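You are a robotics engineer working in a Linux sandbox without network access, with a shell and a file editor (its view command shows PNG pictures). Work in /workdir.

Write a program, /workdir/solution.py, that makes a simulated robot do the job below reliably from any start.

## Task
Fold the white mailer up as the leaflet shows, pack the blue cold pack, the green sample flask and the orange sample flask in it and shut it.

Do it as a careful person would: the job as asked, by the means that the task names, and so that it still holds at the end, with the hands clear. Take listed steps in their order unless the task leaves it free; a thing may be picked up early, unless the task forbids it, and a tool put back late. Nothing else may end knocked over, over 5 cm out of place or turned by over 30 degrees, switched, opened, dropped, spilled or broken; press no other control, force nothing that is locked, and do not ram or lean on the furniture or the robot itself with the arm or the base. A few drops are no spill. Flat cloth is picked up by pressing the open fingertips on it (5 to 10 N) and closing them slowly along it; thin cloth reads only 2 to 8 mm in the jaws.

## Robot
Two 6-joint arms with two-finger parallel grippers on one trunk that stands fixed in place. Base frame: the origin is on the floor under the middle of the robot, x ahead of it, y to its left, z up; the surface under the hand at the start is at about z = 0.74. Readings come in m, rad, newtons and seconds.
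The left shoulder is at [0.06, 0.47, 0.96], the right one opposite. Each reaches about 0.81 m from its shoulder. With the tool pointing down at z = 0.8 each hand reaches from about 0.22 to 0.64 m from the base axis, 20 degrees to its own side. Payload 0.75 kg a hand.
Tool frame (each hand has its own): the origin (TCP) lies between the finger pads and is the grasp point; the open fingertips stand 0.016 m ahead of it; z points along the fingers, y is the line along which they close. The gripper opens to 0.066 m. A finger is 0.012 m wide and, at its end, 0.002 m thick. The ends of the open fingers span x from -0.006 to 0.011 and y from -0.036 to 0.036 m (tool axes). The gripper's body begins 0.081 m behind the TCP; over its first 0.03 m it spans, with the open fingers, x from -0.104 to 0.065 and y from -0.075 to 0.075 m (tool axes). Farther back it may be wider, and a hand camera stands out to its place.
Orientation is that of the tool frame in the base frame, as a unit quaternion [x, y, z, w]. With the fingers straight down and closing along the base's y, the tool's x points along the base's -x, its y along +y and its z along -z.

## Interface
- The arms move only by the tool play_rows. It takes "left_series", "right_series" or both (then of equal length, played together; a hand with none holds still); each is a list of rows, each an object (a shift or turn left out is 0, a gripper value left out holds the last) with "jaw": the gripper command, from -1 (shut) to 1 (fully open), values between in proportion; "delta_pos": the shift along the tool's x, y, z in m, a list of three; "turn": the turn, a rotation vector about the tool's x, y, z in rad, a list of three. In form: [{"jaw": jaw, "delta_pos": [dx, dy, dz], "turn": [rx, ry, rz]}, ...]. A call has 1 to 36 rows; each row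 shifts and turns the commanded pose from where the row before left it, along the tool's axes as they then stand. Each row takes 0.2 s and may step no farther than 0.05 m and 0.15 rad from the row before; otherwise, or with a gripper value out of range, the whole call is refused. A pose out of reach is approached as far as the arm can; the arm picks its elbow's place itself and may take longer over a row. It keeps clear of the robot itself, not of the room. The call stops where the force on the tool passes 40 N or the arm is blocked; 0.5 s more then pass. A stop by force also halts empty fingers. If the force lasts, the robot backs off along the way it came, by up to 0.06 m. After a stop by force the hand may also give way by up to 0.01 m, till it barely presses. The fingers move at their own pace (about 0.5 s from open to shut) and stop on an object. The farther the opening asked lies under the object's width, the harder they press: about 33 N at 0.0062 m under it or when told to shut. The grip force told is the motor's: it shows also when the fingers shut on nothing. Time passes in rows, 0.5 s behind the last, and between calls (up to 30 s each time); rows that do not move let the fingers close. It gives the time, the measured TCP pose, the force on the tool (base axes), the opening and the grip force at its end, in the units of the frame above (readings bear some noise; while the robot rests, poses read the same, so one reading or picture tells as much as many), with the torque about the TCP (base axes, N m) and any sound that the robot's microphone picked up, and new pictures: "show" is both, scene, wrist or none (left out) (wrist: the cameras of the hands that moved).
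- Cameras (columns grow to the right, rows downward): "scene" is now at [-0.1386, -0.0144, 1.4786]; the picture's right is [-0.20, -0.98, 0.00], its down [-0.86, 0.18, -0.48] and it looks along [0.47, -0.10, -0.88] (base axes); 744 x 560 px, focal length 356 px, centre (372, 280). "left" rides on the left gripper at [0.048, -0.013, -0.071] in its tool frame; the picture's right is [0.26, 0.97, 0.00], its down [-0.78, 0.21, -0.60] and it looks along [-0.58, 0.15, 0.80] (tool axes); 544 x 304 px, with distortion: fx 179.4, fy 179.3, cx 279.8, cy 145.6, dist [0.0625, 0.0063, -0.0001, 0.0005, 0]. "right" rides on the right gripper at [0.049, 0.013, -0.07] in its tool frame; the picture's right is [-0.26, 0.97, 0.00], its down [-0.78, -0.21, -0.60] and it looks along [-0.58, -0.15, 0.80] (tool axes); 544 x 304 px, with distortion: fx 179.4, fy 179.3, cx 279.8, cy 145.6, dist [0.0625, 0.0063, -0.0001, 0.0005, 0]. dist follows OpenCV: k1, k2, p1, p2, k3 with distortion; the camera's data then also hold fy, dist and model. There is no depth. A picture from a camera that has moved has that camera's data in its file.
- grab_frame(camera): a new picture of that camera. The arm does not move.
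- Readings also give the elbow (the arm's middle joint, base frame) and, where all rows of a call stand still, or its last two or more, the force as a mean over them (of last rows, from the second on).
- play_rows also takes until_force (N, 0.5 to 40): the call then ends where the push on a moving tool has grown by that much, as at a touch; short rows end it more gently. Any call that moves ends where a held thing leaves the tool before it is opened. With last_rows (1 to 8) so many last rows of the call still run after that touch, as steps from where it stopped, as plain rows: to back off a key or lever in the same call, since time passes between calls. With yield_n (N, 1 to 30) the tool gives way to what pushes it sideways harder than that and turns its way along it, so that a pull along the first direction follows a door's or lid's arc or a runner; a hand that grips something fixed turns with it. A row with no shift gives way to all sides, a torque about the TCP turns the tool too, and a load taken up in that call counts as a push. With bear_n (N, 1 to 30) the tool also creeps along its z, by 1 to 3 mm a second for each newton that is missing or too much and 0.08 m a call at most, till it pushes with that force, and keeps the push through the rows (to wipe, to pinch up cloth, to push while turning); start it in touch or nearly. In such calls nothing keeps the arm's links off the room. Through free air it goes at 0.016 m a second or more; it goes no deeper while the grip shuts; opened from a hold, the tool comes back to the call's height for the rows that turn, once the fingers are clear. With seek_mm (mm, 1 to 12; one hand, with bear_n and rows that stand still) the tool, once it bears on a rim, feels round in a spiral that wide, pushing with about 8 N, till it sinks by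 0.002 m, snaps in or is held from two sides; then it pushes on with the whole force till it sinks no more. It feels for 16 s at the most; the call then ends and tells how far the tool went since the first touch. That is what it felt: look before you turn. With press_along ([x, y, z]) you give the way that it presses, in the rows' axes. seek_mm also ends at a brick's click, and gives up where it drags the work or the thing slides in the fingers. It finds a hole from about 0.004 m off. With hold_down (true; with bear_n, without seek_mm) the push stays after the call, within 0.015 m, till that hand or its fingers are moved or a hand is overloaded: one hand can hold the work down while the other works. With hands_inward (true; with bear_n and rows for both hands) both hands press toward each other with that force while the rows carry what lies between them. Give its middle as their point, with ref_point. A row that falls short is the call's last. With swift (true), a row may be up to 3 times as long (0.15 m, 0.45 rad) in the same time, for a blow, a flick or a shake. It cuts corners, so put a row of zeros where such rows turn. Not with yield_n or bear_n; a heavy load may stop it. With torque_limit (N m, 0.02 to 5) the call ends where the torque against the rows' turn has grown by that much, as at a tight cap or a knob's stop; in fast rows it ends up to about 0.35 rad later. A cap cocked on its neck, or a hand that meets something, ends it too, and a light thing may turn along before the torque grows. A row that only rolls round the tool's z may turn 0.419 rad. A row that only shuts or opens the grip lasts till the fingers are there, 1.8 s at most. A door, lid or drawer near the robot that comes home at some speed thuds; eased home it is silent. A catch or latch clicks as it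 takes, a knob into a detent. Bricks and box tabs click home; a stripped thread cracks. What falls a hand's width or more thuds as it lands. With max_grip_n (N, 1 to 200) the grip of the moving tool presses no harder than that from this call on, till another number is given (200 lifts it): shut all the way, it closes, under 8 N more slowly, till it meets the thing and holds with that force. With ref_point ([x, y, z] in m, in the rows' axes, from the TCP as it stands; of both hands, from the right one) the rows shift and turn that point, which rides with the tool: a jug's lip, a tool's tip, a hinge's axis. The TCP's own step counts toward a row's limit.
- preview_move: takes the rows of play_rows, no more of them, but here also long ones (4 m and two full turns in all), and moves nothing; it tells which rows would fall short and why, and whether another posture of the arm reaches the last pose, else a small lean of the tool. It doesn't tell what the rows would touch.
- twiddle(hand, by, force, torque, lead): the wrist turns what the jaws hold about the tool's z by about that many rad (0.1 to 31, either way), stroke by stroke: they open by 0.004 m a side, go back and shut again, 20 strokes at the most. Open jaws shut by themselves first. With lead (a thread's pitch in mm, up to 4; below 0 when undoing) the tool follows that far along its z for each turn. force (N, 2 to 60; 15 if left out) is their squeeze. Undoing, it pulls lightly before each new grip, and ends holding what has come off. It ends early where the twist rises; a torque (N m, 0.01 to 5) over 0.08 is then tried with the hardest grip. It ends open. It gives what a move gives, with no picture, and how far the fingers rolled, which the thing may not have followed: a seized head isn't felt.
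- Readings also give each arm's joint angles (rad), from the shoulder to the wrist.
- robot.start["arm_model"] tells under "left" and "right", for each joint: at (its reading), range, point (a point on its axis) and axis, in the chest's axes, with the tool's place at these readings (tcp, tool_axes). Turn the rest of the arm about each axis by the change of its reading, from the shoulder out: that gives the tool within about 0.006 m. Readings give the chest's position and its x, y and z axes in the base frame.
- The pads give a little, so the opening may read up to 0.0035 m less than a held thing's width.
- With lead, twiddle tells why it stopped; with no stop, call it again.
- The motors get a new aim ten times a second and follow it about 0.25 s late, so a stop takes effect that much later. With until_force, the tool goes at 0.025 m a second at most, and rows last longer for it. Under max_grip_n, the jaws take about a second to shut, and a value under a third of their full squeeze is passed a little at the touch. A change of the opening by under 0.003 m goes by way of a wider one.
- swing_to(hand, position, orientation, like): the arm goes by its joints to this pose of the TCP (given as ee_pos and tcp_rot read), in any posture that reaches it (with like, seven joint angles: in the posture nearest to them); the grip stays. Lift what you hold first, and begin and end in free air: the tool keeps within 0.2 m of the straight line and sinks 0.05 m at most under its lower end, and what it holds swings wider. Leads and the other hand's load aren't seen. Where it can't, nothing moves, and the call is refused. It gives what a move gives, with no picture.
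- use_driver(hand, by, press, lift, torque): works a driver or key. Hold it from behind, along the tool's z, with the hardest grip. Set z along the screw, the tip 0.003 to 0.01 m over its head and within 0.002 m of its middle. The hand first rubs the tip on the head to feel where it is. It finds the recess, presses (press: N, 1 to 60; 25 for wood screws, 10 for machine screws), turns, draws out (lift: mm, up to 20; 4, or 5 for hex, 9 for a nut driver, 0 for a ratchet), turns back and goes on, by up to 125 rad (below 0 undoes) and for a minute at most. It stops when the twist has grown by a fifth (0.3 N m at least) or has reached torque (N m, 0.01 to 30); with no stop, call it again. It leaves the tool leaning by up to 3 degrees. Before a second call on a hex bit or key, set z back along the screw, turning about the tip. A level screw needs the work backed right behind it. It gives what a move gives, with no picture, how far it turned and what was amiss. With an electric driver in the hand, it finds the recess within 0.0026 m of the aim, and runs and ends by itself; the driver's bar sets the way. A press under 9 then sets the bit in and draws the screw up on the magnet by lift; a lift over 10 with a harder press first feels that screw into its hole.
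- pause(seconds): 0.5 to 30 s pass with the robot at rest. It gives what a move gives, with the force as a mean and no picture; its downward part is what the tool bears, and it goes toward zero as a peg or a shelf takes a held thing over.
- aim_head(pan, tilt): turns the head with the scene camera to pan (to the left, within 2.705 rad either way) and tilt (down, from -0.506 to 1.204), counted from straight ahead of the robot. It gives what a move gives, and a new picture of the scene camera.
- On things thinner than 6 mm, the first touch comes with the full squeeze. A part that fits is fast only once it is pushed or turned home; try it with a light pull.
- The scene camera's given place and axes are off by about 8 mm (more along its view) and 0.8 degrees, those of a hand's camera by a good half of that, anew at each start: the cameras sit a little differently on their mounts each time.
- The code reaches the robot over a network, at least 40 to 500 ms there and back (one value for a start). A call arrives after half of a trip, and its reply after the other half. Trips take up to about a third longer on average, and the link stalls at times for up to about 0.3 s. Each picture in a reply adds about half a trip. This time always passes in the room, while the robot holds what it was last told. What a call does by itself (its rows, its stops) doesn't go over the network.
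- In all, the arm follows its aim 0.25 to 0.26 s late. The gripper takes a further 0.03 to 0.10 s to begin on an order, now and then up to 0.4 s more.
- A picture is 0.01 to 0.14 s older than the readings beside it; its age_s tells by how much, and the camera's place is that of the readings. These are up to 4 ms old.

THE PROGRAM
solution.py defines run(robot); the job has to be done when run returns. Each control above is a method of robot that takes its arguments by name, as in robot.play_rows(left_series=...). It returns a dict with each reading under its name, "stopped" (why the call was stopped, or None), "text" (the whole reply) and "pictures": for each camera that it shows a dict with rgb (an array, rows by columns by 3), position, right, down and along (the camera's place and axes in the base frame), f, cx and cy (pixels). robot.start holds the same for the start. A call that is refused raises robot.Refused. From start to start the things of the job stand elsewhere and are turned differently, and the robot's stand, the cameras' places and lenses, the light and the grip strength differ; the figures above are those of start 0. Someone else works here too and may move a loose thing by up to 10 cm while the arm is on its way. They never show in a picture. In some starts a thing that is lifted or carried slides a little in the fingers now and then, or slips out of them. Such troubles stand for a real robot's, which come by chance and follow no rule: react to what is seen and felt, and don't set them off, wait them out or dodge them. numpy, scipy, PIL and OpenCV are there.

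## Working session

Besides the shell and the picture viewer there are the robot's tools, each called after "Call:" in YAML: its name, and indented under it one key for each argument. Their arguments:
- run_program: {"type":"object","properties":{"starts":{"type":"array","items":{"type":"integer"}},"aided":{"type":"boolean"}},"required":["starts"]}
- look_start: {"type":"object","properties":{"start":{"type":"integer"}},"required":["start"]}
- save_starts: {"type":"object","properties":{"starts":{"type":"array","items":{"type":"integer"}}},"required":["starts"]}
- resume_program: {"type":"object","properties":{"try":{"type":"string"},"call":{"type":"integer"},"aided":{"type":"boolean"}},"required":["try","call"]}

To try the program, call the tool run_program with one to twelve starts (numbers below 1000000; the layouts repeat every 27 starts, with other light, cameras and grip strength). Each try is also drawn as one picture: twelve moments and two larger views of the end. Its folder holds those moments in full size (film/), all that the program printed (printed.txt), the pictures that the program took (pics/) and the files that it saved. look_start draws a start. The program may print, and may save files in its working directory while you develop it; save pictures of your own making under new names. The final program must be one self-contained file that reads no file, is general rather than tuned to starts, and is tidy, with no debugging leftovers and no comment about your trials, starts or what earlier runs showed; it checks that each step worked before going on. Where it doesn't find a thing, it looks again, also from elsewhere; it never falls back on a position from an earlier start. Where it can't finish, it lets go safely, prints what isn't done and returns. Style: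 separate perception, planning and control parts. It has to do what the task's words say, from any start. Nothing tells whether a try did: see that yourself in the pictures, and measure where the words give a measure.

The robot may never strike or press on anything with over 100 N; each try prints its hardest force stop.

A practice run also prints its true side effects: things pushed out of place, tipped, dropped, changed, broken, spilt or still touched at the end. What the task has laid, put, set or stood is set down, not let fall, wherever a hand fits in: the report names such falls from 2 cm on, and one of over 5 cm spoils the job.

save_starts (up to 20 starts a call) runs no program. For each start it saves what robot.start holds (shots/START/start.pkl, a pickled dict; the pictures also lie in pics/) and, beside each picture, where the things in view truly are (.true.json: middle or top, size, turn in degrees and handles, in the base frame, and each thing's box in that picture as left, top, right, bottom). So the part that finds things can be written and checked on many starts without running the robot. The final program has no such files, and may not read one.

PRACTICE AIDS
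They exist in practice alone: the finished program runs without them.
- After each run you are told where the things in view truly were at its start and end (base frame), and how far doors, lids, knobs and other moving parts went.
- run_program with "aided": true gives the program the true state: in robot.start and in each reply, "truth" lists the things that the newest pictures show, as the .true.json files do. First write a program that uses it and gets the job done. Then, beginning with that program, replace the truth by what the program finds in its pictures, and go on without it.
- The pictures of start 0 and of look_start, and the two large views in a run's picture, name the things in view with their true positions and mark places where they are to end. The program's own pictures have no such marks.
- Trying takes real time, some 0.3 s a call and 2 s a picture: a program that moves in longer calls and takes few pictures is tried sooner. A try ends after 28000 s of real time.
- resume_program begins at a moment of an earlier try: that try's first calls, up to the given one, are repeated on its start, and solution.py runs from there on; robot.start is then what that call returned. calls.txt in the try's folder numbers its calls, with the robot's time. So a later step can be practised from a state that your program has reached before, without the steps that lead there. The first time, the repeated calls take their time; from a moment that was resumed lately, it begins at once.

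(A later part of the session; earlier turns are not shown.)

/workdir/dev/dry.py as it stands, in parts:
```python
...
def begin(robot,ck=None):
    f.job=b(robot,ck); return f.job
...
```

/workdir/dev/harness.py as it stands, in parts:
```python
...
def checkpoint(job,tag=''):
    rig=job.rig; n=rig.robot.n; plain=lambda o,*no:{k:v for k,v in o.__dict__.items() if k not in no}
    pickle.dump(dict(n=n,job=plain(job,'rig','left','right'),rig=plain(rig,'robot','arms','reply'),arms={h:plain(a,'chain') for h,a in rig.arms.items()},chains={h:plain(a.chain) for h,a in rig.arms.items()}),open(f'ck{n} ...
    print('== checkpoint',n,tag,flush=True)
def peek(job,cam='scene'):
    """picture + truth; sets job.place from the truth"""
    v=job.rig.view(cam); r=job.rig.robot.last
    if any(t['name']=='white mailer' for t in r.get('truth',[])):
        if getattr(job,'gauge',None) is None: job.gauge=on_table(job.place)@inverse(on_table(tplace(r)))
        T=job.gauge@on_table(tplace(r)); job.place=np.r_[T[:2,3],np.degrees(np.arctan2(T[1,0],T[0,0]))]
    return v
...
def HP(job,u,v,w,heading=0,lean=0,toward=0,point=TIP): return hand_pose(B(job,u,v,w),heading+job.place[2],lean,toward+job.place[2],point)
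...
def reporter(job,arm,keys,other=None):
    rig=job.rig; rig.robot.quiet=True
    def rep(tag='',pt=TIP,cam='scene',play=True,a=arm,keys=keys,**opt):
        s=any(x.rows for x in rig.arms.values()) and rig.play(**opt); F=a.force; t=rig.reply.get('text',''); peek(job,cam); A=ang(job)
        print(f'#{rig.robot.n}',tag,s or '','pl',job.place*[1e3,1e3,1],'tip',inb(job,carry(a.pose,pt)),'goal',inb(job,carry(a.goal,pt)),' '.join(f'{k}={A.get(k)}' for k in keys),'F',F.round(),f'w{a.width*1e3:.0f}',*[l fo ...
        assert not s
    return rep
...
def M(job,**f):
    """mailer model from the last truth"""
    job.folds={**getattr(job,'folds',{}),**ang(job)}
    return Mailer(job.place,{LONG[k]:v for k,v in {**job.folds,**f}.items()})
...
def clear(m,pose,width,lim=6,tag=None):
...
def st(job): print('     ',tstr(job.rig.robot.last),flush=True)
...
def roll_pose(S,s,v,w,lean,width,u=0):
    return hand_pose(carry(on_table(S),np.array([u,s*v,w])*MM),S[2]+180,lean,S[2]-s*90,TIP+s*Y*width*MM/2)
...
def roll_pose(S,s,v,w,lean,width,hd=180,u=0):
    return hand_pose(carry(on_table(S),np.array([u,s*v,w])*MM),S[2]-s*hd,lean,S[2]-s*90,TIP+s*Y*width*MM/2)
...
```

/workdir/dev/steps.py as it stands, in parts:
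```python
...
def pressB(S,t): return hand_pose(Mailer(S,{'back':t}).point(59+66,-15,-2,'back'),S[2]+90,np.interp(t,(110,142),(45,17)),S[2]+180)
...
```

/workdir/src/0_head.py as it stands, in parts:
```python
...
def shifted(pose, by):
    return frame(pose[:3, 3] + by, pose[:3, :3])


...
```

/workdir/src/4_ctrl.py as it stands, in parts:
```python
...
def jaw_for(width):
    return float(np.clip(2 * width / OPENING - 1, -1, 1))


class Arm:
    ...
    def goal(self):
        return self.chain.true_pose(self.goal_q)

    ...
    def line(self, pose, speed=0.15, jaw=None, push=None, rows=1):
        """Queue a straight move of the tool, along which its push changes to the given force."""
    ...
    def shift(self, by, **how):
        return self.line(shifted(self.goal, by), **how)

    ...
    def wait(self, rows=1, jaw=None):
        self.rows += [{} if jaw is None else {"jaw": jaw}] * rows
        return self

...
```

```bash
cd /workdir; cat src/2_percept.py src/3_kin.py; cat dev/design.py dev/off.py dev/mk.sh dev/l.sh dev/dry.py; cat tmp/r.py
```

```text
# ----------------------------------------------------------------------------------------
# Perception
# ----------------------------------------------------------------------------------------

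def told_pose(picture):
    axes = np.stack([picture["right"], picture["down"], picture["along"]], 1)
    return frame(picture["position"], Rotation.from_matrix(axes).as_matrix())


class View:
    """A picture together with the pose of the camera that took it."""

    def __init__(self, picture, pose):
        self.picture, self.pose = picture, pose
        self.rgb = picture["rgb"].astype(np.float32)
        self.pale = cv2.GaussianBlur(self.rgb.min(2), (0, 0), 0.7)

    def project(self, points, pose=None):
        picture = self.picture
        seen = carry(inverse(self.pose if pose is None else pose), points)
        depth = np.maximum(seen[..., 2], 1e-3)
        x, y = seen[..., 0] / depth, seen[..., 1] / depth
        k1, k2, p1, p2 = picture.get("dist", np.zeros(5))[:4]
        r2 = np.minimum(x * x + y * y, 9)
        gain = 1 + k1 * r2 + k2 * r2 * r2
        column = x * gain + 2 * p1 * x * y + p2 * (r2 + 2 * x * x)
        row = y * gain + p1 * (r2 + 2 * y * y) + 2 * p2 * x * y
        return np.stack([picture["cx"] + picture["f"] * column - 0.5,
                         picture["cy"] + picture.get("fy", picture["f"]) * row - 0.5], -1)

    def from_above(self, xs, ys, height):
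        """The picture laid on a level plane, with rows along xs and columns along ys."""
        grid = np.stack(np.meshgrid(xs, ys, [height], indexing="ij"), -1)[:, :, 0]
        pixels = self.project(grid).astype(np.float32)
        return cv2.remap(self.rgb, pixels[..., 0], pixels[..., 1], cv2.INTER_LINEAR)


def sample(image, pixels):
    return ndimage.map_coordinates(image, [pixels[..., 1], pixels[..., 0]], order=1, cval=np.nan)


def best_offsets(strength, offsets, reach):
    """Per row of edge strengths, the offset of the best edge near the middle and its strength."""
    best = np.clip(np.argmax(strength * np.exp(-0.5 * (offsets / reach) ** 2), 1), 1, len(offsets) - 2)
    before, at, after = (strength[np.arange(len(best)), best + i] for i in (-1, 0, 1))
    bend = before - 2 * at + after
    fine = np.clip(0.5 * (before - after) / np.where(bend < 0, bend, -np.inf), -1, 1)
    return offsets[best] + fine * (offsets[1] - offsets[0]), at


def fit_edges(project, state, spread, measure, reaches):
    """Fit a state so that the points project(state) fall on edges, in searches that narrow.

    measure(state, reach) gives the edges' pixels, their normals and which of them were found.
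    Returns the state, what the edges tell about it (an inverse covariance) and how many fit.
    """
    prior, start = np.diag(1 / np.square(spread)), state
    for reach in reaches:
        edges, normals, found = measure(state, reach)
        scale = max(0.5, reach / 5)
        for _ in range(3):
            pixels = project(state)
            miss = ((edges - pixels) * normals).sum(1)
            slopes = np.stack([((project(state + step) - pixels) * normals).sum(1) / step.sum()
                               for step in np.diag(spread) * 1e-3], 1)
            weight = found / (scale ** 2 + miss ** 2) / 4
            knowledge = slopes.T @ (weight[:, None] * slopes)
            state = state + np.linalg.solve(knowledge + prior, slopes.T @ (weight * miss) - prior @ (state - start))
    return state, knowledge, int((found & (abs(miss) < 1)).sum())


def image_normals(view, points, tangents, outward, pose=None):
    """The pixels of points on edges, and the edges' normals in the picture on the outward side."""
    pixels = view.project(points, pose)
    along = unit(view.project(points + MM * tangents, pose) - pixels + 1e-9)
    normals = np.stack([along[:, 1], -along[:, 0]], 1)
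    side = ((view.project(points + MM * outward, pose) - pixels) * normals).sum(1)
    return pixels, normals * np.where(side < 0, -1, 1)[:, None]


# The corners of a finger in the tool's frame, with y counted from its pad.
FINGER_OUTLINE = [((0.0174, 0.0205, -0.025), (0.0088, 0.0024, 0.017), 14, X),
                  ((0.0088, 0.0001, 0.017), (-0.0009, 0.0001, 0.0169), 6, Z),
                  ((-0.0009, 0.0001, 0.0169), (-0.0194, 0.0052, -0.035), 14, -X)]
OPENING = 0.066


def find_mount(picture, told):
    """A hand camera's true pose in the tool's frame, from where it sees the open fingers."""
    points, tangents, signs = [], [], []
    for side in (1, -1):
        for start, end, count, _ in FINGER_OUTLINE:
            start, end = (np.add(corner, OPENING / 2 * Y) * [1, side, 1] for corner in (start, end))
            shares = np.linspace(0.08, 0.94, count) if count > 6 else np.linspace(0.2, 0.8, count)
            points += [start + share * (end - start) for share in shares]
            tangents += [unit(end - start)] * count
            signs += [side] * count
    points, tangents, signs = np.array(points), np.array(tangents), np.array(signs)
    view = View(picture, told)

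    def outline(step):
        pixels = view.project(points, nudged(told, step))
        along = unit(view.project(points + MM * tangents, nudged(told, step)) - pixels)
        return pixels, np.stack([-along[:, 1], along[:, 0]], 1) * signs[:, None]

    def measure(step, reach):
        pixels, normals = outline(step)
        offsets = np.arange(-reach - 1, reach + 1.1, 0.5)
        line = sample(sharp, pixels[:, None] + offsets[:, None] * normals[:, None])
        offset, strength = best_offsets(np.nan_to_num(line[:, 4:] - line[:, :-4]), offsets[2:-2], np.inf)
        return pixels + offset[:, None] * normals, normals, strength > 15

    sharp = cv2.GaussianBlur(view.rgb[..., 1], (0, 0), 0.7)
    soft = np.log(cv2.GaussianBlur(view.rgb[..., 1], (0, 0), 1.5) + 15)
    steps = np.arange(-0.016, 0.0161, 0.0016)
    shifts = np.stack(np.meshgrid(steps, steps, steps), -1).reshape(-1, 3)
    pixels, normals = view.project(points - shifts[:, None]), outline(np.zeros(6))[1]
    contrast = np.nan_to_num(sample(soft, pixels + 3 * normals) - sample(soft, pixels - 3 * normals))
    score = np.minimum(contrast, 0.5).mean(1) - np.square(shifts / 0.087).sum(1)
    step = np.r_[shifts[np.argmax(score)], 0, 0, 0]
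    step = fit_edges(lambda step: view.project(points, nudged(told, step)), step,
                     [0.01] * 3 + [0.01] * 3, measure, (6, 4, 3, 2))[0]
    return nudged(told, step)


def spot_blank(view):
    """The flat blank's rough place (x, y, yaw) and how well it matches, from a view of the table."""
    cell = 4 * MM
    xs, ys = np.arange(-0.2, 0.9, cell), np.arange(-0.8, 0.6, cell)
    top = view.from_above(xs, ys, TABLE + CARD)
    pale, bright = top.min(2), top.max(2)
    work = np.ix_((xs > 0.22) & (xs < 0.64), abs(ys + 0.15) < 0.4)
    white = np.percentile(pale[work], 90)
    card = (pale > 0.68 * white) & (pale > 0.75 * bright)
    evidence = np.where(card, 1, np.where(bright > 0.4 * white, -1, 0)).astype(np.float32)
    half, best = 88, (-np.inf, None)
    for yaw in range(-60, 61, 3):
        corners = flat_polygon() @ turn(Z, yaw)[:2, :2].T / cell + half
        inside = cv2.fillPoly(np.zeros((2 * half + 1,) * 2, np.float32), [np.int32(corners[:, ::-1].round())], 1)
        pattern = 2 * inside - cv2.dilate(inside, np.ones((13, 13)))
        score = cv2.matchTemplate(evidence, pattern, cv2.TM_CCORR) / abs(pattern).sum()
        row, column = np.unravel_index(score.argmax(), score.shape)
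        if score[row, column] > best[0]:
            best = score[row, column], np.array([xs[row + half], ys[column + half], yaw])
    return best[1], best[0]


def sight_on_blank(view, place, reaches):
    """The camera's pose as the flat blank's outline shows it: pose, inverse covariance, edge count."""
    points, outward = flat_edges()
    points, outward = carry(on_table(place), points), outward @ turn(Z, place[2]).T
    white, bright = np.percentile(view.pale, 97), view.rgb.max(2)

    def measure(step, reach):
        pixels, normals = image_normals(view, points, np.cross(outward, Z), outward, nudged(view.pose, step))
        offsets = np.arange(-reach - 3, reach + 3.1, 0.5)
        lines = pixels[:, None] + offsets[:, None] * normals[:, None]
        pale = sample(view.pale, lines)
        card_on_table = (pale[:, :-12] > 0.55 * white) & (sample(bright, lines)[:, 12:] > 0.36 * white)
        drop = np.nan_to_num((pale[:, 4:-8] - pale[:, 8:-4]) * card_on_table)
        offset, strength = best_offsets(drop, offsets[6:-6], reach)
        return pixels + offset[:, None] * normals, normals, strength > 0.1 * white

    step, knowledge, count = fit_edges(lambda step: view.project(points, nudged(view.pose, step)), np.zeros(6),
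                                       [0.008] * 3 + [0.05] * 3, measure, reaches)
    return nudged(view.pose, step), knowledge, count


class Survey:
    """Finds both arms' errors, the scene camera's pose and the blank's place from sights on the blank."""

    def __init__(self, chains, mounts, scene_pose, place):
        self.chains, self.mounts, self.told_scene, self.first_place = chains, mounts, scene_pose, place
        self.place, self.scene_pose, self.sights = place, scene_pose, []
        arm = Chain.ERROR_SPREAD
        self.spread = np.r_[0.05, 0.05, 10, [0.008] * 3, [0.014] * 3, arm, arm]
        self.state = np.zeros(len(self.spread))

    def add(self, camera, q, pose, knowledge):
        """Take in a camera's pose that was sighted with the blank at its present estimate."""
        play = np.zeros(6) if camera == "scene" else np.square([0.9 * MM] * 3 + [0.004] * 3)
        covariance = np.linalg.inv(knowledge + np.eye(6)) + np.diag(play)
        weights = np.linalg.cholesky(np.linalg.inv(covariance)).T
        self.sights.append((camera, q, inverse(on_table(self.place)) @ pose, weights))
        self.state = optimize.least_squares(self.misses, self.state, loss="soft_l1", f_scale=2).x
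        self.place, self.scene_pose, errors = self._unpack(self.state)
        for hand in HANDS:
            self.chains[hand].error = errors[hand]

    def _unpack(self, state):
        values = state * self.spread
        errors = dict(zip(HANDS, np.split(values[9:], 2)))
        return self.first_place + values[:3], nudged(self.told_scene, values[3:9]), errors

    def misses(self, state):
        place, scene_pose, errors = self._unpack(state)
        misses = [state]
        for camera, q, relative, weights in self.sights:
            pose = scene_pose
            if camera != "scene":
                pose = self.chains[camera].true_pose(q, errors[camera]) @ self.mounts[camera]
            misses.append(weights @ gap(on_table(place) @ relative, pose))
        return np.concatenate(misses)


# ----------------------------------------------------------------------------------------
# Kinematics
# ----------------------------------------------------------------------------------------

class Chain:
    """One arm's joints, and how far its hand truly lies from where the motors read it."""

    JOINTS = [0, 1, 3, 4, 5, 6]
    # Spread of the errors: joint zeros, shoulder shift, tool shift and tool turn.
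    ERROR_SPREAD = np.r_[0.03, 0.01, 0.01, 0.05, 0.035, 0.04, [0.003] * 3, [0.0012] * 3, 0.004, 0.004, 0.01]

    def __init__(self, start, hand):
        model, chest = start["arm_model"][hand], np.array(start["chest position"])
        self.zero = np.array(model["at"])[self.JOINTS]
        self.limits = np.array(model["range"])[self.JOINTS]
        self.points = np.array(model["point"])[self.JOINTS] + chest
        self.axes = unit(np.array(model["axis"])[self.JOINTS])
        axes = Rotation.from_matrix(np.array(model["tool_axes"]).T).as_matrix()
        self.tool = frame(model["tcp"] + chest, axes)
        self.shoulder = self.points[1]
        self.error = np.zeros(len(self.ERROR_SPREAD))

    def links(self, q):
        """The read pose of the tool at joint angles q, its Jacobian and the joints' places."""
        rotation, shift = np.eye(3), np.zeros(3)
        axes, points = np.empty((6, 3)), np.empty((6, 3))
        for i in range(6):
            axes[i], points[i] = rotation @ self.axes[i], rotation @ self.points[i] + shift
            rotation = rotation @ from_rotvec(self.axes[i] * (q[i] - self.zero[i]))
            shift = points[i] - rotation @ self.points[i]
        pose = frame(shift, rotation) @ self.tool
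        return pose, np.vstack([np.cross(axes, pose[:3, 3] - points).T, axes.T]), points

    def read_pose(self, q):
        return self.links(q)[0]

    def true_pose(self, q, error=None):
        error = self.error if error is None else error
        return shifted(self.read_pose(q + error[:6]), error[6:9]) @ frame(error[9:12], from_rotvec(error[12:]))

    def _solve(self, pose, q, offset):
        weights = np.array([1, 1, 1, 0.2, 0.2, 0.2])
        for _ in range(40):
            now, jacobian, _ = self.links(q + offset)
            miss = gap(now, pose) * weights
            if np.linalg.norm(miss) < 5e-5:
                break
            jacobian = jacobian * weights[:, None]
            step = jacobian.T @ np.linalg.solve(jacobian @ jacobian.T + 2e-5 * np.eye(6), miss)
            q = np.clip(q + step * min(1, 0.4 / abs(step).max()), self.limits[:, 0], self.limits[:, 1])
        return q, np.linalg.norm(miss)

    def read_joints(self, pose, near):
        """The joint angles at which the motors read this pose."""
        return self._solve(pose, near, 0)[0]

    def joints(self, pose, near):
        """The joint angles that truly put the tool at this pose, and by how much they miss it."""
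        error = self.error
        flange = shifted(pose @ inverse(frame(error[9:12], from_rotvec(error[12:]))), -error[6:9])
        return self._solve(flange, near, error[:6])

    def posture(self, pose):
        """The joint angles for a pose with the elbow up and the wrist bent down, or None."""
        reach = pose[:3, 3] - 0.2 * pose[:3, 2] - self.shoulder
        heading = np.arctan2(reach[1], reach[0])
        guess = np.array([heading * self.axes[0][2], 0.4, 1.3, 0, 1.4, 0])
        rest = self.read_pose(guess)[:3, :3]
        roll = rest.T @ pose[:3, :3]
        sense = self.axes[5] @ self.tool[:3, 2]
        guess[5] = np.clip(sense * np.arctan2(roll[1, 0] - roll[0, 1], roll[0, 0] + roll[1, 1]), -2.9, 2.9)
        q, miss = self.joints(pose, guess)
        roomy = min((q - self.limits[:, 0]).min(), (self.limits[:, 1] - q).min()) > 0.08
        return q if miss < 0.001 and roomy and q[2] > 0.25 and q[4] > 0.15 else None
"""offline design of hand orientations"""
exec(open('/workdir/dev/off.py').read())
from scipy.spatial import cKDTree
np.set_printoptions(precision=2)
def _f2():
    P=[]
    for d in np.r_[0,6,12,np.arange(20,90,9.)]:
        h=min(5+22*d/67,27); c=4*max(0,1-d/67); t=min(2.4+25.6*d/62,28)
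        P.append(np.array([[c+i*h,j*t,17-d] for i in (-1,0,1) for j in (0,1)])*MM)
    return np.vstack(P)
F2=_f2(); BODY2={'rail':_box((-23,23),(-75,75),(89,117),14),'cube':_box((40,63),(-25,25),(87,107),14),'mount':_box((-120,-23),(-25,25),(107,152),16),'wrist':_box((-32,32),(-32,32),(117,240),22)}
def cloud2(pose,width):
    f=F2+Y*max(width,0)/2; return {k:carry(pose,p) for k,p in {'f':np.vstack([f,f*[1,-1,1]]),**BODY2}.items()}
DEEP=np.tile(17-F2[:,2]*1e3,2)
def arm_cloud(hand,pose,width,q=None):
    c=CH[hand]; q=c.posture(pose) if q is None else q; P=[*cloud2(pose,width).values()]
    if q is not None:
        pts=c.links(q)[2]; line=np.linspace(pts[4],pts[2],12); P+= [line+d*.03 for d in (X,-X,Y,-Y,Z,-Z)]
    return np.vstack(P)
def obstacles(p):
    """distance of points to the plate, the wall, the leaflet, the tank and the nozzle"""
    return {'plate':np.maximum(p[:,0]-.167,p[:,2]-.83).min(),'wall':(p[:,1]+.57).min(),'tank':np.maximum(np.hypot(p[:,0]-.515,p[:,1]-.245)-.085,p[:,2]-.825).min(),
            'nozzle':np.maximum(np.hypot(p[:,0]-.31,p[:,1]-.2)-.075,p[:,2]-.79).min(),'leaflet':np.maximum(.65-p[:,0],p[:,2]-1.05).min()}
def margins(hand,pose,m,width,q0,touch=(),other=None,ignore=()):
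    """name -> (value, wanted)"""
    c=CH[hand]; q,miss=c.joints(pose,q0); out={'miss':(-miss*3e3,0),'q5':(abs(q[4])*60,22),'q3':(q[2]*60,30),'lim':(min((q-c.limits[:,0])[[0,1,3,4,5]].min(),(c.limits[:,1]-q).min())*60,12)}
    C=cloud2(pose,width); allp=np.vstack(list(C.values())); cut=np.cumsum([len(v) for v in C.values()])[:-1]
    for name in PANELS:
        if name in ignore: continue
        d=m.distance(name,allp)*1e3
        for part,dd in zip(C,np.split(d,cut)):
            if part=='f':
                if name in touch: out[f'f/{name}']=((dd-.05*DEEP)[DEEP>15].min()*2,0)
                else: out[f'f/{name}']=(dd.min(),4)
            else: out[f'{part}/{name}']=(dd.min(),14)
    body=allp[cut[0]:]; out['table']=((body[:,2].min()-TABLE)*1e3,28); out['f/table']=(((C['f'][:,2]-TABLE)*1e3-.1*DEEP)[DEEP>15].min(),0)
    for k,v in obstacles(allp).items(): out[k]=(v*1e3,20)
    if other is not None: out['other']=(other.query(arm_cloud(hand,pose,width,q))[0].min()*1e3,28)
    return out,q
def ori(x): return x[0],np.hypot(x[1],x[2]),np.degrees(np.arctan2(x[2],x[1]))
def bad(out,slack=.5): return '; '.join(f'{k} {v:.0f}' for k,(v,w) in out.items() if v<w-slack)
def design(hand,stages,guess,stay=.03,smooth=.06,other=None,fix=()):
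    """stages: dicts with p (point in the mailer's frame, mm), m, width, touch, point; guess: (heading, lean, toward) each"""
    other=None if other is None else cKDTree(other); prev=None; q=None; res=[]
    for st_,g in zip(stages,guess):
        m=st_['m']; x0=np.array([g[0],g[1]*cs(g[2])[0],g[1]*cs(g[2])[1]],float); oth=cKDTree(st_['other']) if 'other' in st_ else other
        def pose(x): h,l,t=ori(x); return hand_pose(m.point(*st_['p']),h+m.place[2],l,t+m.place[2],st_.get('point',TIP))
        if q is None or st_.get('fresh'):
            q=CH[hand].posture(pose(x0))
            if q is None: q=(sols(hand,pose(x0)) or [np.array([0,.4,1.3,0,1.4,0])])[0]
        ev=lambda x: margins(hand,pose(x),m,st_.get('width',0),q,st_.get('touch',()),oth,st_.get('ignore',()))
        def r(x): return np.r_[[max(w-v,0) for v,w in ev(x)[0].values()],stay*(x-x0)*[.5,1,1],smooth*(x-(x0 if prev is None else prev))*[.5,1,1]]
        x=x0 if stay>9 else optimize.least_squares(r,x0,diff_step=None,x_scale=5,max_nfev=25,jac=lambda x:np.stack([(r(x+d)-r(x-d))/2 for d in np.eye(3)],1)).x
        out,q=ev(x); prev=x; res.append(pose(x)); print(st_.get('tag',''),np.round(st_['p']),np.round(ori(x)),'q',q,bad(out),flush=True)
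    return res
def check(hand,poses,ms,width=0,touch=(),other=None,q=None):
    other=None if other is None else cKDTree(other)
    for i,(p,m) in enumerate(zip(poses,ms)):
        if q is None: q=CH[hand].posture(p)
        if q is None: q=(sols(hand,p) or [np.array([0,.4,1.3,0,1.4,0])])[0]
        out,q=margins(hand,p,m,width[i] if np.ndim(width) else width,q,touch,other); print(i,'q',q,bad(out))
def MF(S,**f): return Mailer(S,{LONG[k]:v for k,v in f.items()})
def ear_point(s,wall,t,r=43,w=27,off=5):
    c,n=cs(t); return wall*(59-r*n+off*c),s*(90+r*c+off*n),w
"""offline access to the code with a checkpoint's calibration"""
import sys,pickle,numpy as np,glob
src=''.join(open(f).read() for f in sorted(glob.glob('/workdir/src/[0-9]_*.py')))+open('/workdir/dev/harness.py').read()+open('/workdir/dev/steps.py').read()
exec(compile(src,'all','exec'),globals())
d=pickle.load(open('/workdir/runs/053_start13/ck85.pkl','rb')); CH={}
for h in HANDS: CH[h]=Chain.__new__(Chain); CH[h].__dict__.update(d['chains'][h])
def sols(h,pose):
    c=CH[h]; out=[]; reach=pose[:3,3]-.2*pose[:3,2]-c.shoulder; hd=np.arctan2(reach[1],reach[0])*c.axes[0][2]
    for r4 in (-1.5,0,1.5):
        for p in (-1,1):
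            for r6 in (-2,0,2):
                q,m=c.joints(pose,np.array([hd,.4,1.3,r4,p,r6]))
                if m<.001 and q[2]>0 and not any(abs(q-o).max()<.05 for o in out): out.append(q)
    return out
cat > tmp/last_r.py
cat src/[0-9]_*.py dev/harness.py dev/steps.py tmp/last_r.py > solution.py
n=$(ls -d runs/* | tail -1 | sed 's/runs.//;s/_.*//'); cat dev/steps.py tmp/last_r.py > tmp/hist/after_$n.py
[ "$1" = n ] || python3 dev/dry.py
cat $(ls -d /workdir/runs/* | tail -1)/log.txt
"""kinematic dry run of solution.py from a checkpoint: catches errors and unreachable poses"""
import sys,os,traceback,pickle,re,numpy as np
os.makedirs('/workdir/tmp/dry',exist_ok=True); os.chdir('/workdir/tmp/dry')
src=open('/workdir/solution.py').read(); G={'__name__':'sol','DRY':True}; exec(compile(src,'solution.py','exec'),G)
out=sys.stdout
class Fake:
    class Refused(Exception): pass
    def __init__(s): s.start={}; s.q=None; s.t=0; s.w={'left':.066,'right':.066}; s.pics=pickle.load(open('/workdir/shots/13/start.pkl','rb'))['pictures']
    def reply(s,pics=()):
        r={'time_s':s.t,'stopped':None,'text':'','pictures':{c:s.pics[c] for c in pics}}
        for h,a in s.job.rig.arms.items():
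            P=a.chain.read_pose(a.goal_q); q=np.zeros(7); q[[0,1,3,4,5,6]]=a.goal_q
            r.update({h+'_gripper_force':0,h+'_ee_pos':P[:3,3],h+'_tcp_rot':G['Rotation'].from_matrix(P[:3,:3]).as_quat(),h+'_joint angles':q,h+'_ft_force':-a.push,h+'_wrist_torque':[0,0,0],h+'_grip_width':s.w[h]})
        return r
    def play_rows(s,**k):
        for h in ('left','right'):
            for r in k.get(h+'_series',[]):
                if 'jaw' in r: s.w[h]=.06 if k.get('max_grip_n',200)<20 else (r['jaw']+1)*.033
        s.t+=.2*len(k.get('left_series') or k['right_series'])+.7; return s.reply()
    def pause(s,seconds): s.t+=seconds; return s.reply()
    def grab_frame(s,camera): return {'pictures':{camera:s.pics[camera]},'text':''}
_step=G['Arm']._step
def step(a,q,jaw=None):
    lim=min((q-a.chain.limits[:,0]).min(),(a.chain.limits[:,1]-q).min())
    if abs(q[4])<.28 or lim<.08: print('  ! singular/limit',a.hand,'call',f.job.rig.robot.n+1,q.round(2).tolist(),file=out)
    _step(a,q,jaw)
G['Arm']._step=step
f=Fake(); b=G['begin']
def begin(robot,ck=None):
    f.job=b(robot,ck); return f.job
G['begin']=begin
try: G['run'](f); print('dry ok, sim s',round(f.t),file=out)
except Exception: print(''.join(traceback.format_exc().splitlines(True)[-7:]),file=out)
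def run(robot):
    job=begin(robot,'/workdir/runs/067_start13/ck177.pkl'); rig=job.rig; L,R=job.left,job.right; DRY='DRY' in globals()
    peek(job)
    rep=reporter(job,L,('Lo','Lt','Li','F','B'))
    L.line(roll_pose(job.place,1,64,46,3,34),.05,jaw=jaw_for(.034)); rep('in')
    L.line(HP(job,0,90,50,180,0,0),rows=5,jaw=-1); rep('shut',max_grip_n=8); st(job)
    for w,g in ((42,8),(34,8),(26,15),(20,15)):
        L.line(HP(job,0,90,w,180,0,0),rows=5,jaw=-1); rep(f'{w} {g}',max_grip_n=g)
    L.wait(10); rep('wait',cam='left'); L.wait(10); rep('wait')
    L.wait(3,jaw=jaw_for(.016)).line(HP(job,0,90,55,180,0,0),rows=3); rep('up',max_grip_n=200)
    L.wait(3,jaw=-1); rep('hard')
    for w in (48,42,36,30):
        L.line(HP(job,0,90,w,180,0,0),rows=5,jaw=-1).wait(5); rep(f'{w} hard')
```

```bash
cd /workdir; cat runs/067_start13/log.txt | cut -c1-230 | tail -50; cat runs/068_start13/log.txt | cut -c1-230 | tail -30; ls runs/068_start13 runs/068_start13/pics | head -60
```

```text
#151 t0 grab scene base [0.327, -0.193, 0.743] yaw 5 tilt 1 | F=90 B=88 LFe=80 RBe=-29 Lt=1 Li=20 Ro=1 Lw=12 Rw=-1 
#153 (262, 35)  pl [ 328.7 -189.3    4.8] tip [  0.2 259.4  38. ] goal [  0.7 259.9  35. ] Lo=24.3 Lt=1.1 Li=20.5 LFe=79.8 LBe=None F=85.7 B=85.5 F [-4.  5.  4.] w0
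   clear  
#155 (198, 40)  pl [ 328.5 -189.3    4.5] tip [ -0.1 198.   43.9] goal [ -0.6 198.   40. ] Lo=27.1 Lt=1.1 Li=20.5 LFe=79.8 LBe=73.8 F=85.7 B=84.7 F [-4.  5.  0.] w0
   clear  f+/left inner -1; f-/left inner -0
#157 (180, 51)  pl [ 328.5 -189.5    4.4] tip [  0.7 180.3  56.1] goal [ -0.4 179.8  51.5] Lo=36.2 Lt=2.1 Li=22.8 LFe=79.8 LBe=75.1 F=85.7 B=82.3 F [-4.  8.  3.] w0
   clear  f+/left inner -1
#159 (157, 78)  pl [ 328.1 -189.5    4.6] tip [  0.5 159.9  76.9] goal [  1.  157.2  78.1] Lo=49.5 Lt=2.5 Li=22.9 LFe=83.0 LBe=78.3 F=85.6 B=79.9 F [ 0.  1. -6.] w0
   clear  f+/left inner -1
#161 (127, 95)  pl [ 327.9 -189.5    4.6] tip [ -0.3 129.9  96.5] goal [  0.2 127.2  95.5] Lo=65.0 Lt=3.4 Li=24.6 LFe=85.8 LBe=83.2 F=85.6 B=79.8 F [-6. 11.  1.] w0
   clear  f+/left inner -1; f-/left inner 0
#165 slid  pl [ 318.2 -126.5   -2.1] tip [-17.4 129.2  96.2] goal [-17.  127.9  95.5] Lo=66.1 Lt=3.1 Li=23.4 LFe=88.3 LBe=84.0 F=90.7 B=81.0 F [ 5. -8. -4.] w0
      base [0.313, -0.128, 0.741] yaw -2 tilt 0 | F=91 B=81 LFe=88 LBe=84 Lo=66 Lt=3 Li=23 Ro=1 Lw=12
== checkpoint 165 
#167 (97, 103)  pl [ 318.2 -126.5   -2.1] tip [ -1.7 108.2 100.4] goal [ -0.9 105.5  99.1] Lo=82.1 Lt=3.2 Li=23.5 LFe=None LBe=87.7 F=90.6 B=80.7 F [-6. 10.  1.] w20
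   clear  f+/left inner -1
#169 (71, 103)  pl [ 318.2 -126.5   -2.1] tip [ 1.3 95.7 97.4] goal [-0.  92.5 95.5] Lo=90.3 Lt=8.5 Li=31.9 LFe=None LBe=90.0 F=90.6 B=80.7 F [-5. 12.  2.] w45
   clear  f+/left inner -1
#171 (50, 100)  pl [ 318.2 -126.5   -2.1] tip [ 3.3 84.6 93.8] goal [-0.  79.8 91.5] Lo=90.3 Lt=16.0 Li=46.2 LFe=None LBe=90.1 F=90.5 B=80.7 F [-7. 15.  1.] w61
   clear  f+/left inner -1
#173 (39, 84)  pl [ 318.2 -126.5   -2.1] tip [ 3.4 73.  78.7] goal [-0.  69.8 75.2] Lo=90.3 Lt=26.1 Li=58.0 LFe=None LBe=90.1 F=90.5 B=80.7 F [-6. 13.  4.] w62
   clear  f+/left inner -1
#175 (41, 62)  pl [ 318.2 -126.5   -2.1] tip [ 3.2 71.6 59.4] goal [-0.  70.1 54.7] Lo=90.3 Lt=27.3 Li=80.7 LFe=None LBe=90.0 F=90.5 B=80.7 F [-3. 11.  4.] w60
   clear  f+/left inner -1
#177 (50, 45)  pl [ 318.2 -126.3   -2. ] tip [ 1.6 73.9 46.5] goal [ 0.2 73.6 41.7] Lo=86.6 Lt=24.6 Li=105.2 LFe=None LBe=88.8 F=90.5 B=80.7 F [-7. 14.  4.] w48
   clear  f+/left inner -1; f-/left outer 1
== checkpoint 177 
#179 in  pl [ 317.6 -126.3   -2. ] tip [ 2.  80.  42.3] goal [ 0.6 81.  37.1] Lo=89.3 Lt=22.5 Li=122.1 F=90.5 B=80.8 F [-6. 14.  2.] w35
#181 shut  pl [ 317.6 -126.5   -2. ] tip [ 1.5 89.5 40.7] goal [ 0.  90.2 38. ] Lo=90.4 Lt=57.2 Li=122.3 F=90.5 B=81.0 F [-6. 14.  1.] w8
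      base [0.312, -0.128, 0.742] yaw -2 tilt 0 | F=90 B=81 LBe=90 RBe=-26 Lo=90 Lt=57 Li=122 Ro=0 Lw=12
#183 wait  pl [ 317.6 -126.3   -2. ] tip [ 1.2 89.4 40.6] goal [ 0. 90. 38.] Lo=90.4 Lt=57.6 Li=121.9 F=90.5 B=81.2 F [-4.  9.  2.] w8
#184 wait  pl [ 317.6 -126.3   -2. ] tip [ 1.2 89.4 40.6] goal [ 0. 90. 38.] Lo=90.4 Lt=57.7 Li=121.9 F=90.5 B=81.2 F [-4.  9.  2.] w8
#178 t0 grab scene base [0.313, -0.128, 0.741] yaw -2 tilt 0 | F=90 B=81 LFe=89 LBe=89 Lo=87 Li=105 Ro=1 lid=-5 Lw=12 
#180 in  pl [ 318.2 -126.3   -2. ] tip [-0.3 78.9 48.9] goal [-0.  81.  45.1] Lo=88.8 Lt=None Li=118.1 F=90.5 B=80.7 F [-7. 13.  1.] w32
#182 shut  pl [ 316.4 -125.3   -1.1] tip [-1.6 83.7 52.3] goal [ 3.3 89.  50. ] Lo=90.3 Lt=None Li=129.5 F=90.5 B=80.9 F [-7. 12.  0.] w20
      base [0.311, -0.127, 0.741] yaw -1 tilt 0 | F=90 B=81 LFe=90 LBe=90 Lo=90 Li=130 Ro=1 lid=-5 Lw=12
#184 42 8  pl [ 316.4 -125.3   -1.1] tip [-1.5 86.  49.2] goal [-0. 90. 42.] Lo=90.3 Lt=None Li=125.6 F=90.5 B=81.0 F [ 5. -8.  9.] w16
#186 34 8  pl [ 316.4 -125.3   -1.1] tip [-1.4 87.8 41.5] goal [-0. 90. 34.] Lo=90.3 Lt=None Li=122.8 F=90.5 B=81.1 F [ 1. -1. 11.] w13
#188 26 15  pl [ 316.4 -125.3   -1.1] tip [-1.2 89.4 38.6] goal [-0. 90. 26.] Lo=90.4 Lt=None Li=120.8 F=90.5 B=81.2 F [-2.  5. 14.] w8
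#190 20 15  pl [ 316.4 -125.3   -1.1] tip [-0.9 89.2 38.1] goal [-0. 90. 20.] Lo=90.3 Lt=None Li=119.7 F=90.5 B=81.3 F [-4. 10. 20.] w8
#192 wait  pl [ 316.6 -125.5   -1.4] tip [-1.4 89.3 37.7] goal [-0.8 90.2 20. ] Lo=90.3 Lt=60.3 Li=119.3 F=90.5 B=81.5 F [-4. 11. 20.] w8
#194 wait  pl [ 316.6 -125.7   -1.4] tip [-1.3 89.4 37.7] goal [-0.8 90.4 20. ] Lo=90.3 Lt=60.5 Li=119.1 F=90.5 B=81.6 F [-4. 10. 20.] w8
#196 up  pl [ 316.4 -125.1   -1.1] tip [-3.3 89.2 50.5] goal [ 0.8 89.4 55. ] Lo=89.9 Lt=50.3 Li=117.6 F=90.6 B=81.6 F [ 1. -4. -7.] w17
#198 hard  pl [ 316.4 -125.3   -1.1] tip [-2.7 89.6 52.5] goal [ 0.8 89.6 55. ] Lo=90.4 Lt=57.4 Li=122.0 F=90.7 B=81.7 F [  9. -18.   0.] w8
#200 48 hard  pl [ 316.4 -125.3   -1.1] tip [-2.4 89.6 52.3] goal [-0. 90. 48.] Lo=90.4 Lt=58.5 Li=121.1 F=90.7 B=81.7 F [ 5. -7.  6.] w8
#202 42 hard  pl [ 316.4 -125.3   -1.1] tip [-2.3 89.5 52.2] goal [-0. 90. 42.] Lo=90.4 Lt=58.7 Li=120.9 F=90.7 B=81.7 F [ 2. -5. 14.] w8
#204 36 hard  pl [ 316.4 -125.3   -1.1] tip [-2.2 89.3 52.2] goal [-0. 90. 36.] Lo=90.4 Lt=58.9 Li=120.7 F=90.7 B=81.7 F [-2.  8. 17.] w8
#206 30 hard  pl [ 316.6 -125.5   -1.4] tip [-2.8 89.6 51.9] goal [-0.8 90.2 30. ] Lo=90.4 Lt=59.1 Li=120.5 F=90.6 B=81.8 F [-2.  5. 23.] w8
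runs/068_start13:
calls.txt
film
film.png
log.txt
pics
printed.txt
shot178_scene.pkl
shot180_scene.pkl
shot182_scene.pkl
shot184_scene.pkl
shot186_scene.pkl
shot188_scene.pkl
shot190_scene.pkl
shot192_left.pkl
shot194_scene.pkl
shot196_scene.pkl
shot198_scene.pkl
shot200_scene.pkl
shot202_scene.pkl
shot204_scene.pkl
shot206_scene.pkl
solution.py

runs/068_start13/pics:
213_scene.json
213_scene.png
214_scene.json
214_scene.png
216_scene.json
216_scene.png
218_scene.json
218_scene.png
220_scene.json
220_scene.png
222_scene.json
222_scene.png
224_scene.json
224_scene.png
226_scene.json
226_scene.png
228_left.json
228_left.png
230_scene.json
230_scene.png
232_scene.json
232_scene.png
234_scene.json
234_scene.png
236_scene.json
236_scene.png
238_scene.json
238_scene.png
240_scene.json
240_scene.png
242_scene.json
242_scene.png
```

View /workdir/runs/068_start13/film.png

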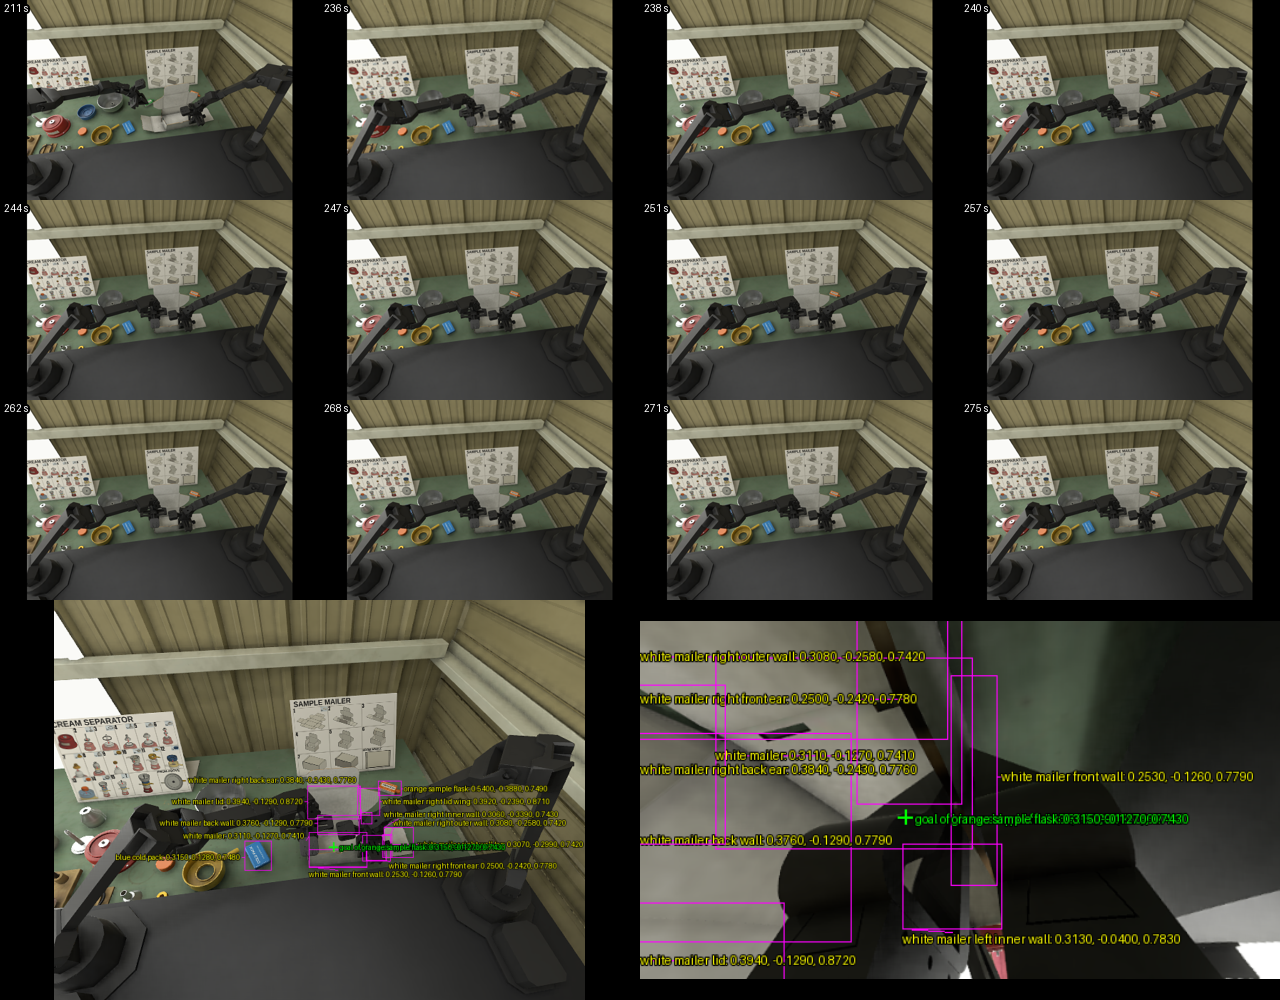

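View /workdir/tmp/leaf.png

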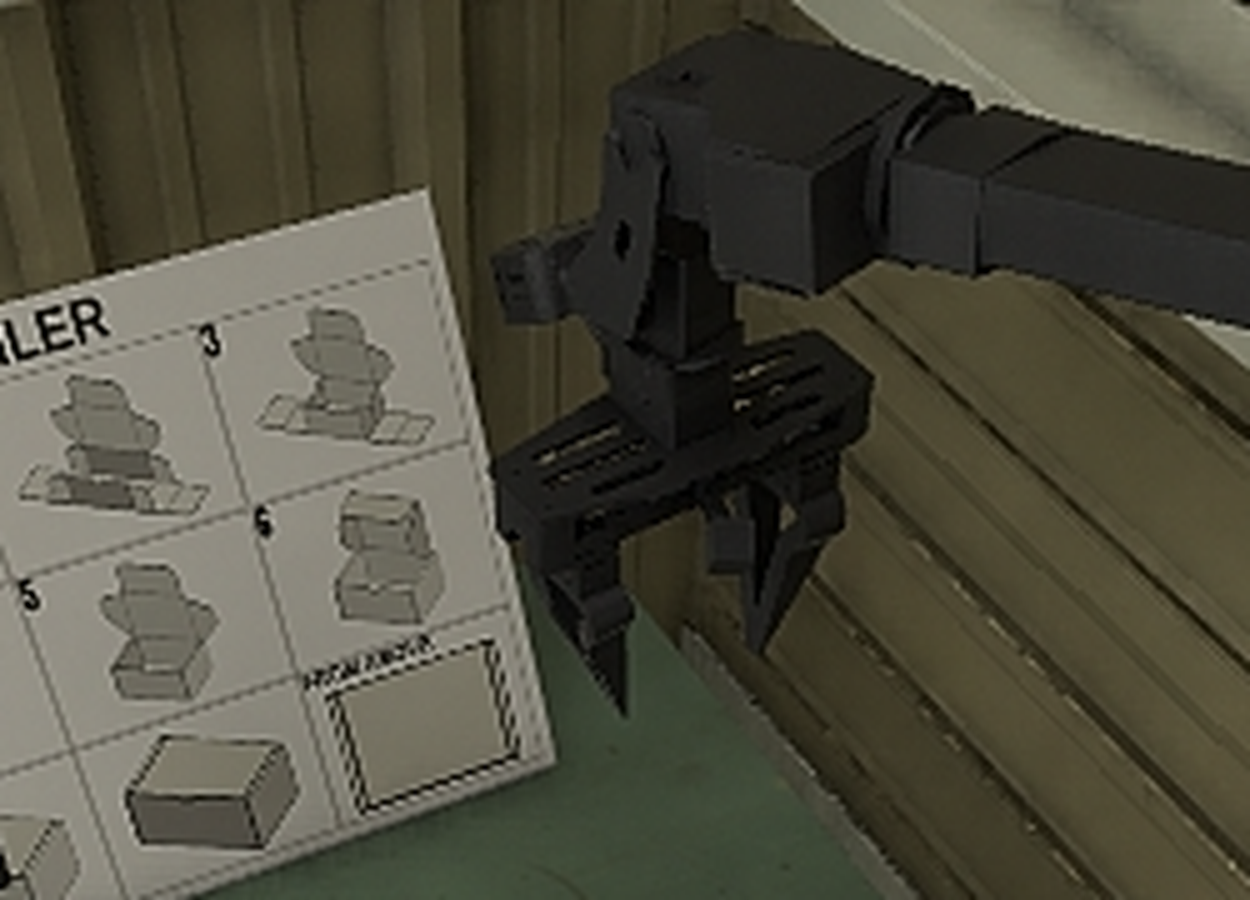

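```bash
cd /workdir; cat > tmp/r.py <<'EOF'
def run(robot):
    job=begin(robot,'/workdir/runs/067_start13/ck177.pkl'); rig=job.rig; L,R=job.left,job.right; DRY='DRY' in globals()
    peek(job)
    rep=reporter(job,L,('Lo','Lt','Li','F','B','lid'))
    L.line(roll_pose(job.place,1,64,46,3,34,u=-10),.05,jaw=jaw_for(.034)); rep('in')
    L.line(HP(job,-10,90,44,180,0,0),rows=5,jaw=-1); rep('shut',max_grip_n=15)
    L.shift(O,push=-10*Z); rep('press')
    R.shift(O,push=O).wait(2,jaw=jaw_for(.03)).shift(-.07*R.goal[:3,2]); rep('R off',a=R); st(job)
    R.line(HP(job,0,-240,130,90,15,90),jaw=-1).line(HP(job,130,-240,110,90,30,150)).line(shifted(pressB(job.place,62),-.03*Y)); rep('behind',a=R); clear(M(job),R.pose,0,8,tag='')
    checkpoint(job)
    for t in (78,86,91,95):
        R.line(shifted(pressB(job.place,t),-.03*Y),.05); rep(t,a=R); clear(M(job),R.pose,0,3,tag='')
    L.shift(O,push=-20*Z).wait(3); rep('press')
    L.wait(3,jaw=jaw_for(.011)).wait(3); rep('11')
    L.wait(3,jaw=jaw_for(.009)).wait(3); rep('9',cam='left'); rep('x',a=R)
EOF
sh dev/mk.sh < tmp/r.py; cat tmp/dry/log.txt | grep clear
```

```text
dry ok, sim s 19
   clear  rail/lid 6
   clear  rail/lid -1; rail/flap -1
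   clear  f+/back -1; f+/lid -1; f-/back -1; f-/lid 3; rail/lid -1; rail/flap -1
   clear  f+/back 0; f+/lid -1; f-/back -1; f-/lid -0; rail/lid -1; rail/flap -0
   clear  f+/back 3; f+/lid -1; f-/back -0; f-/lid -1; rail/lid -1; rail/flap -1
```

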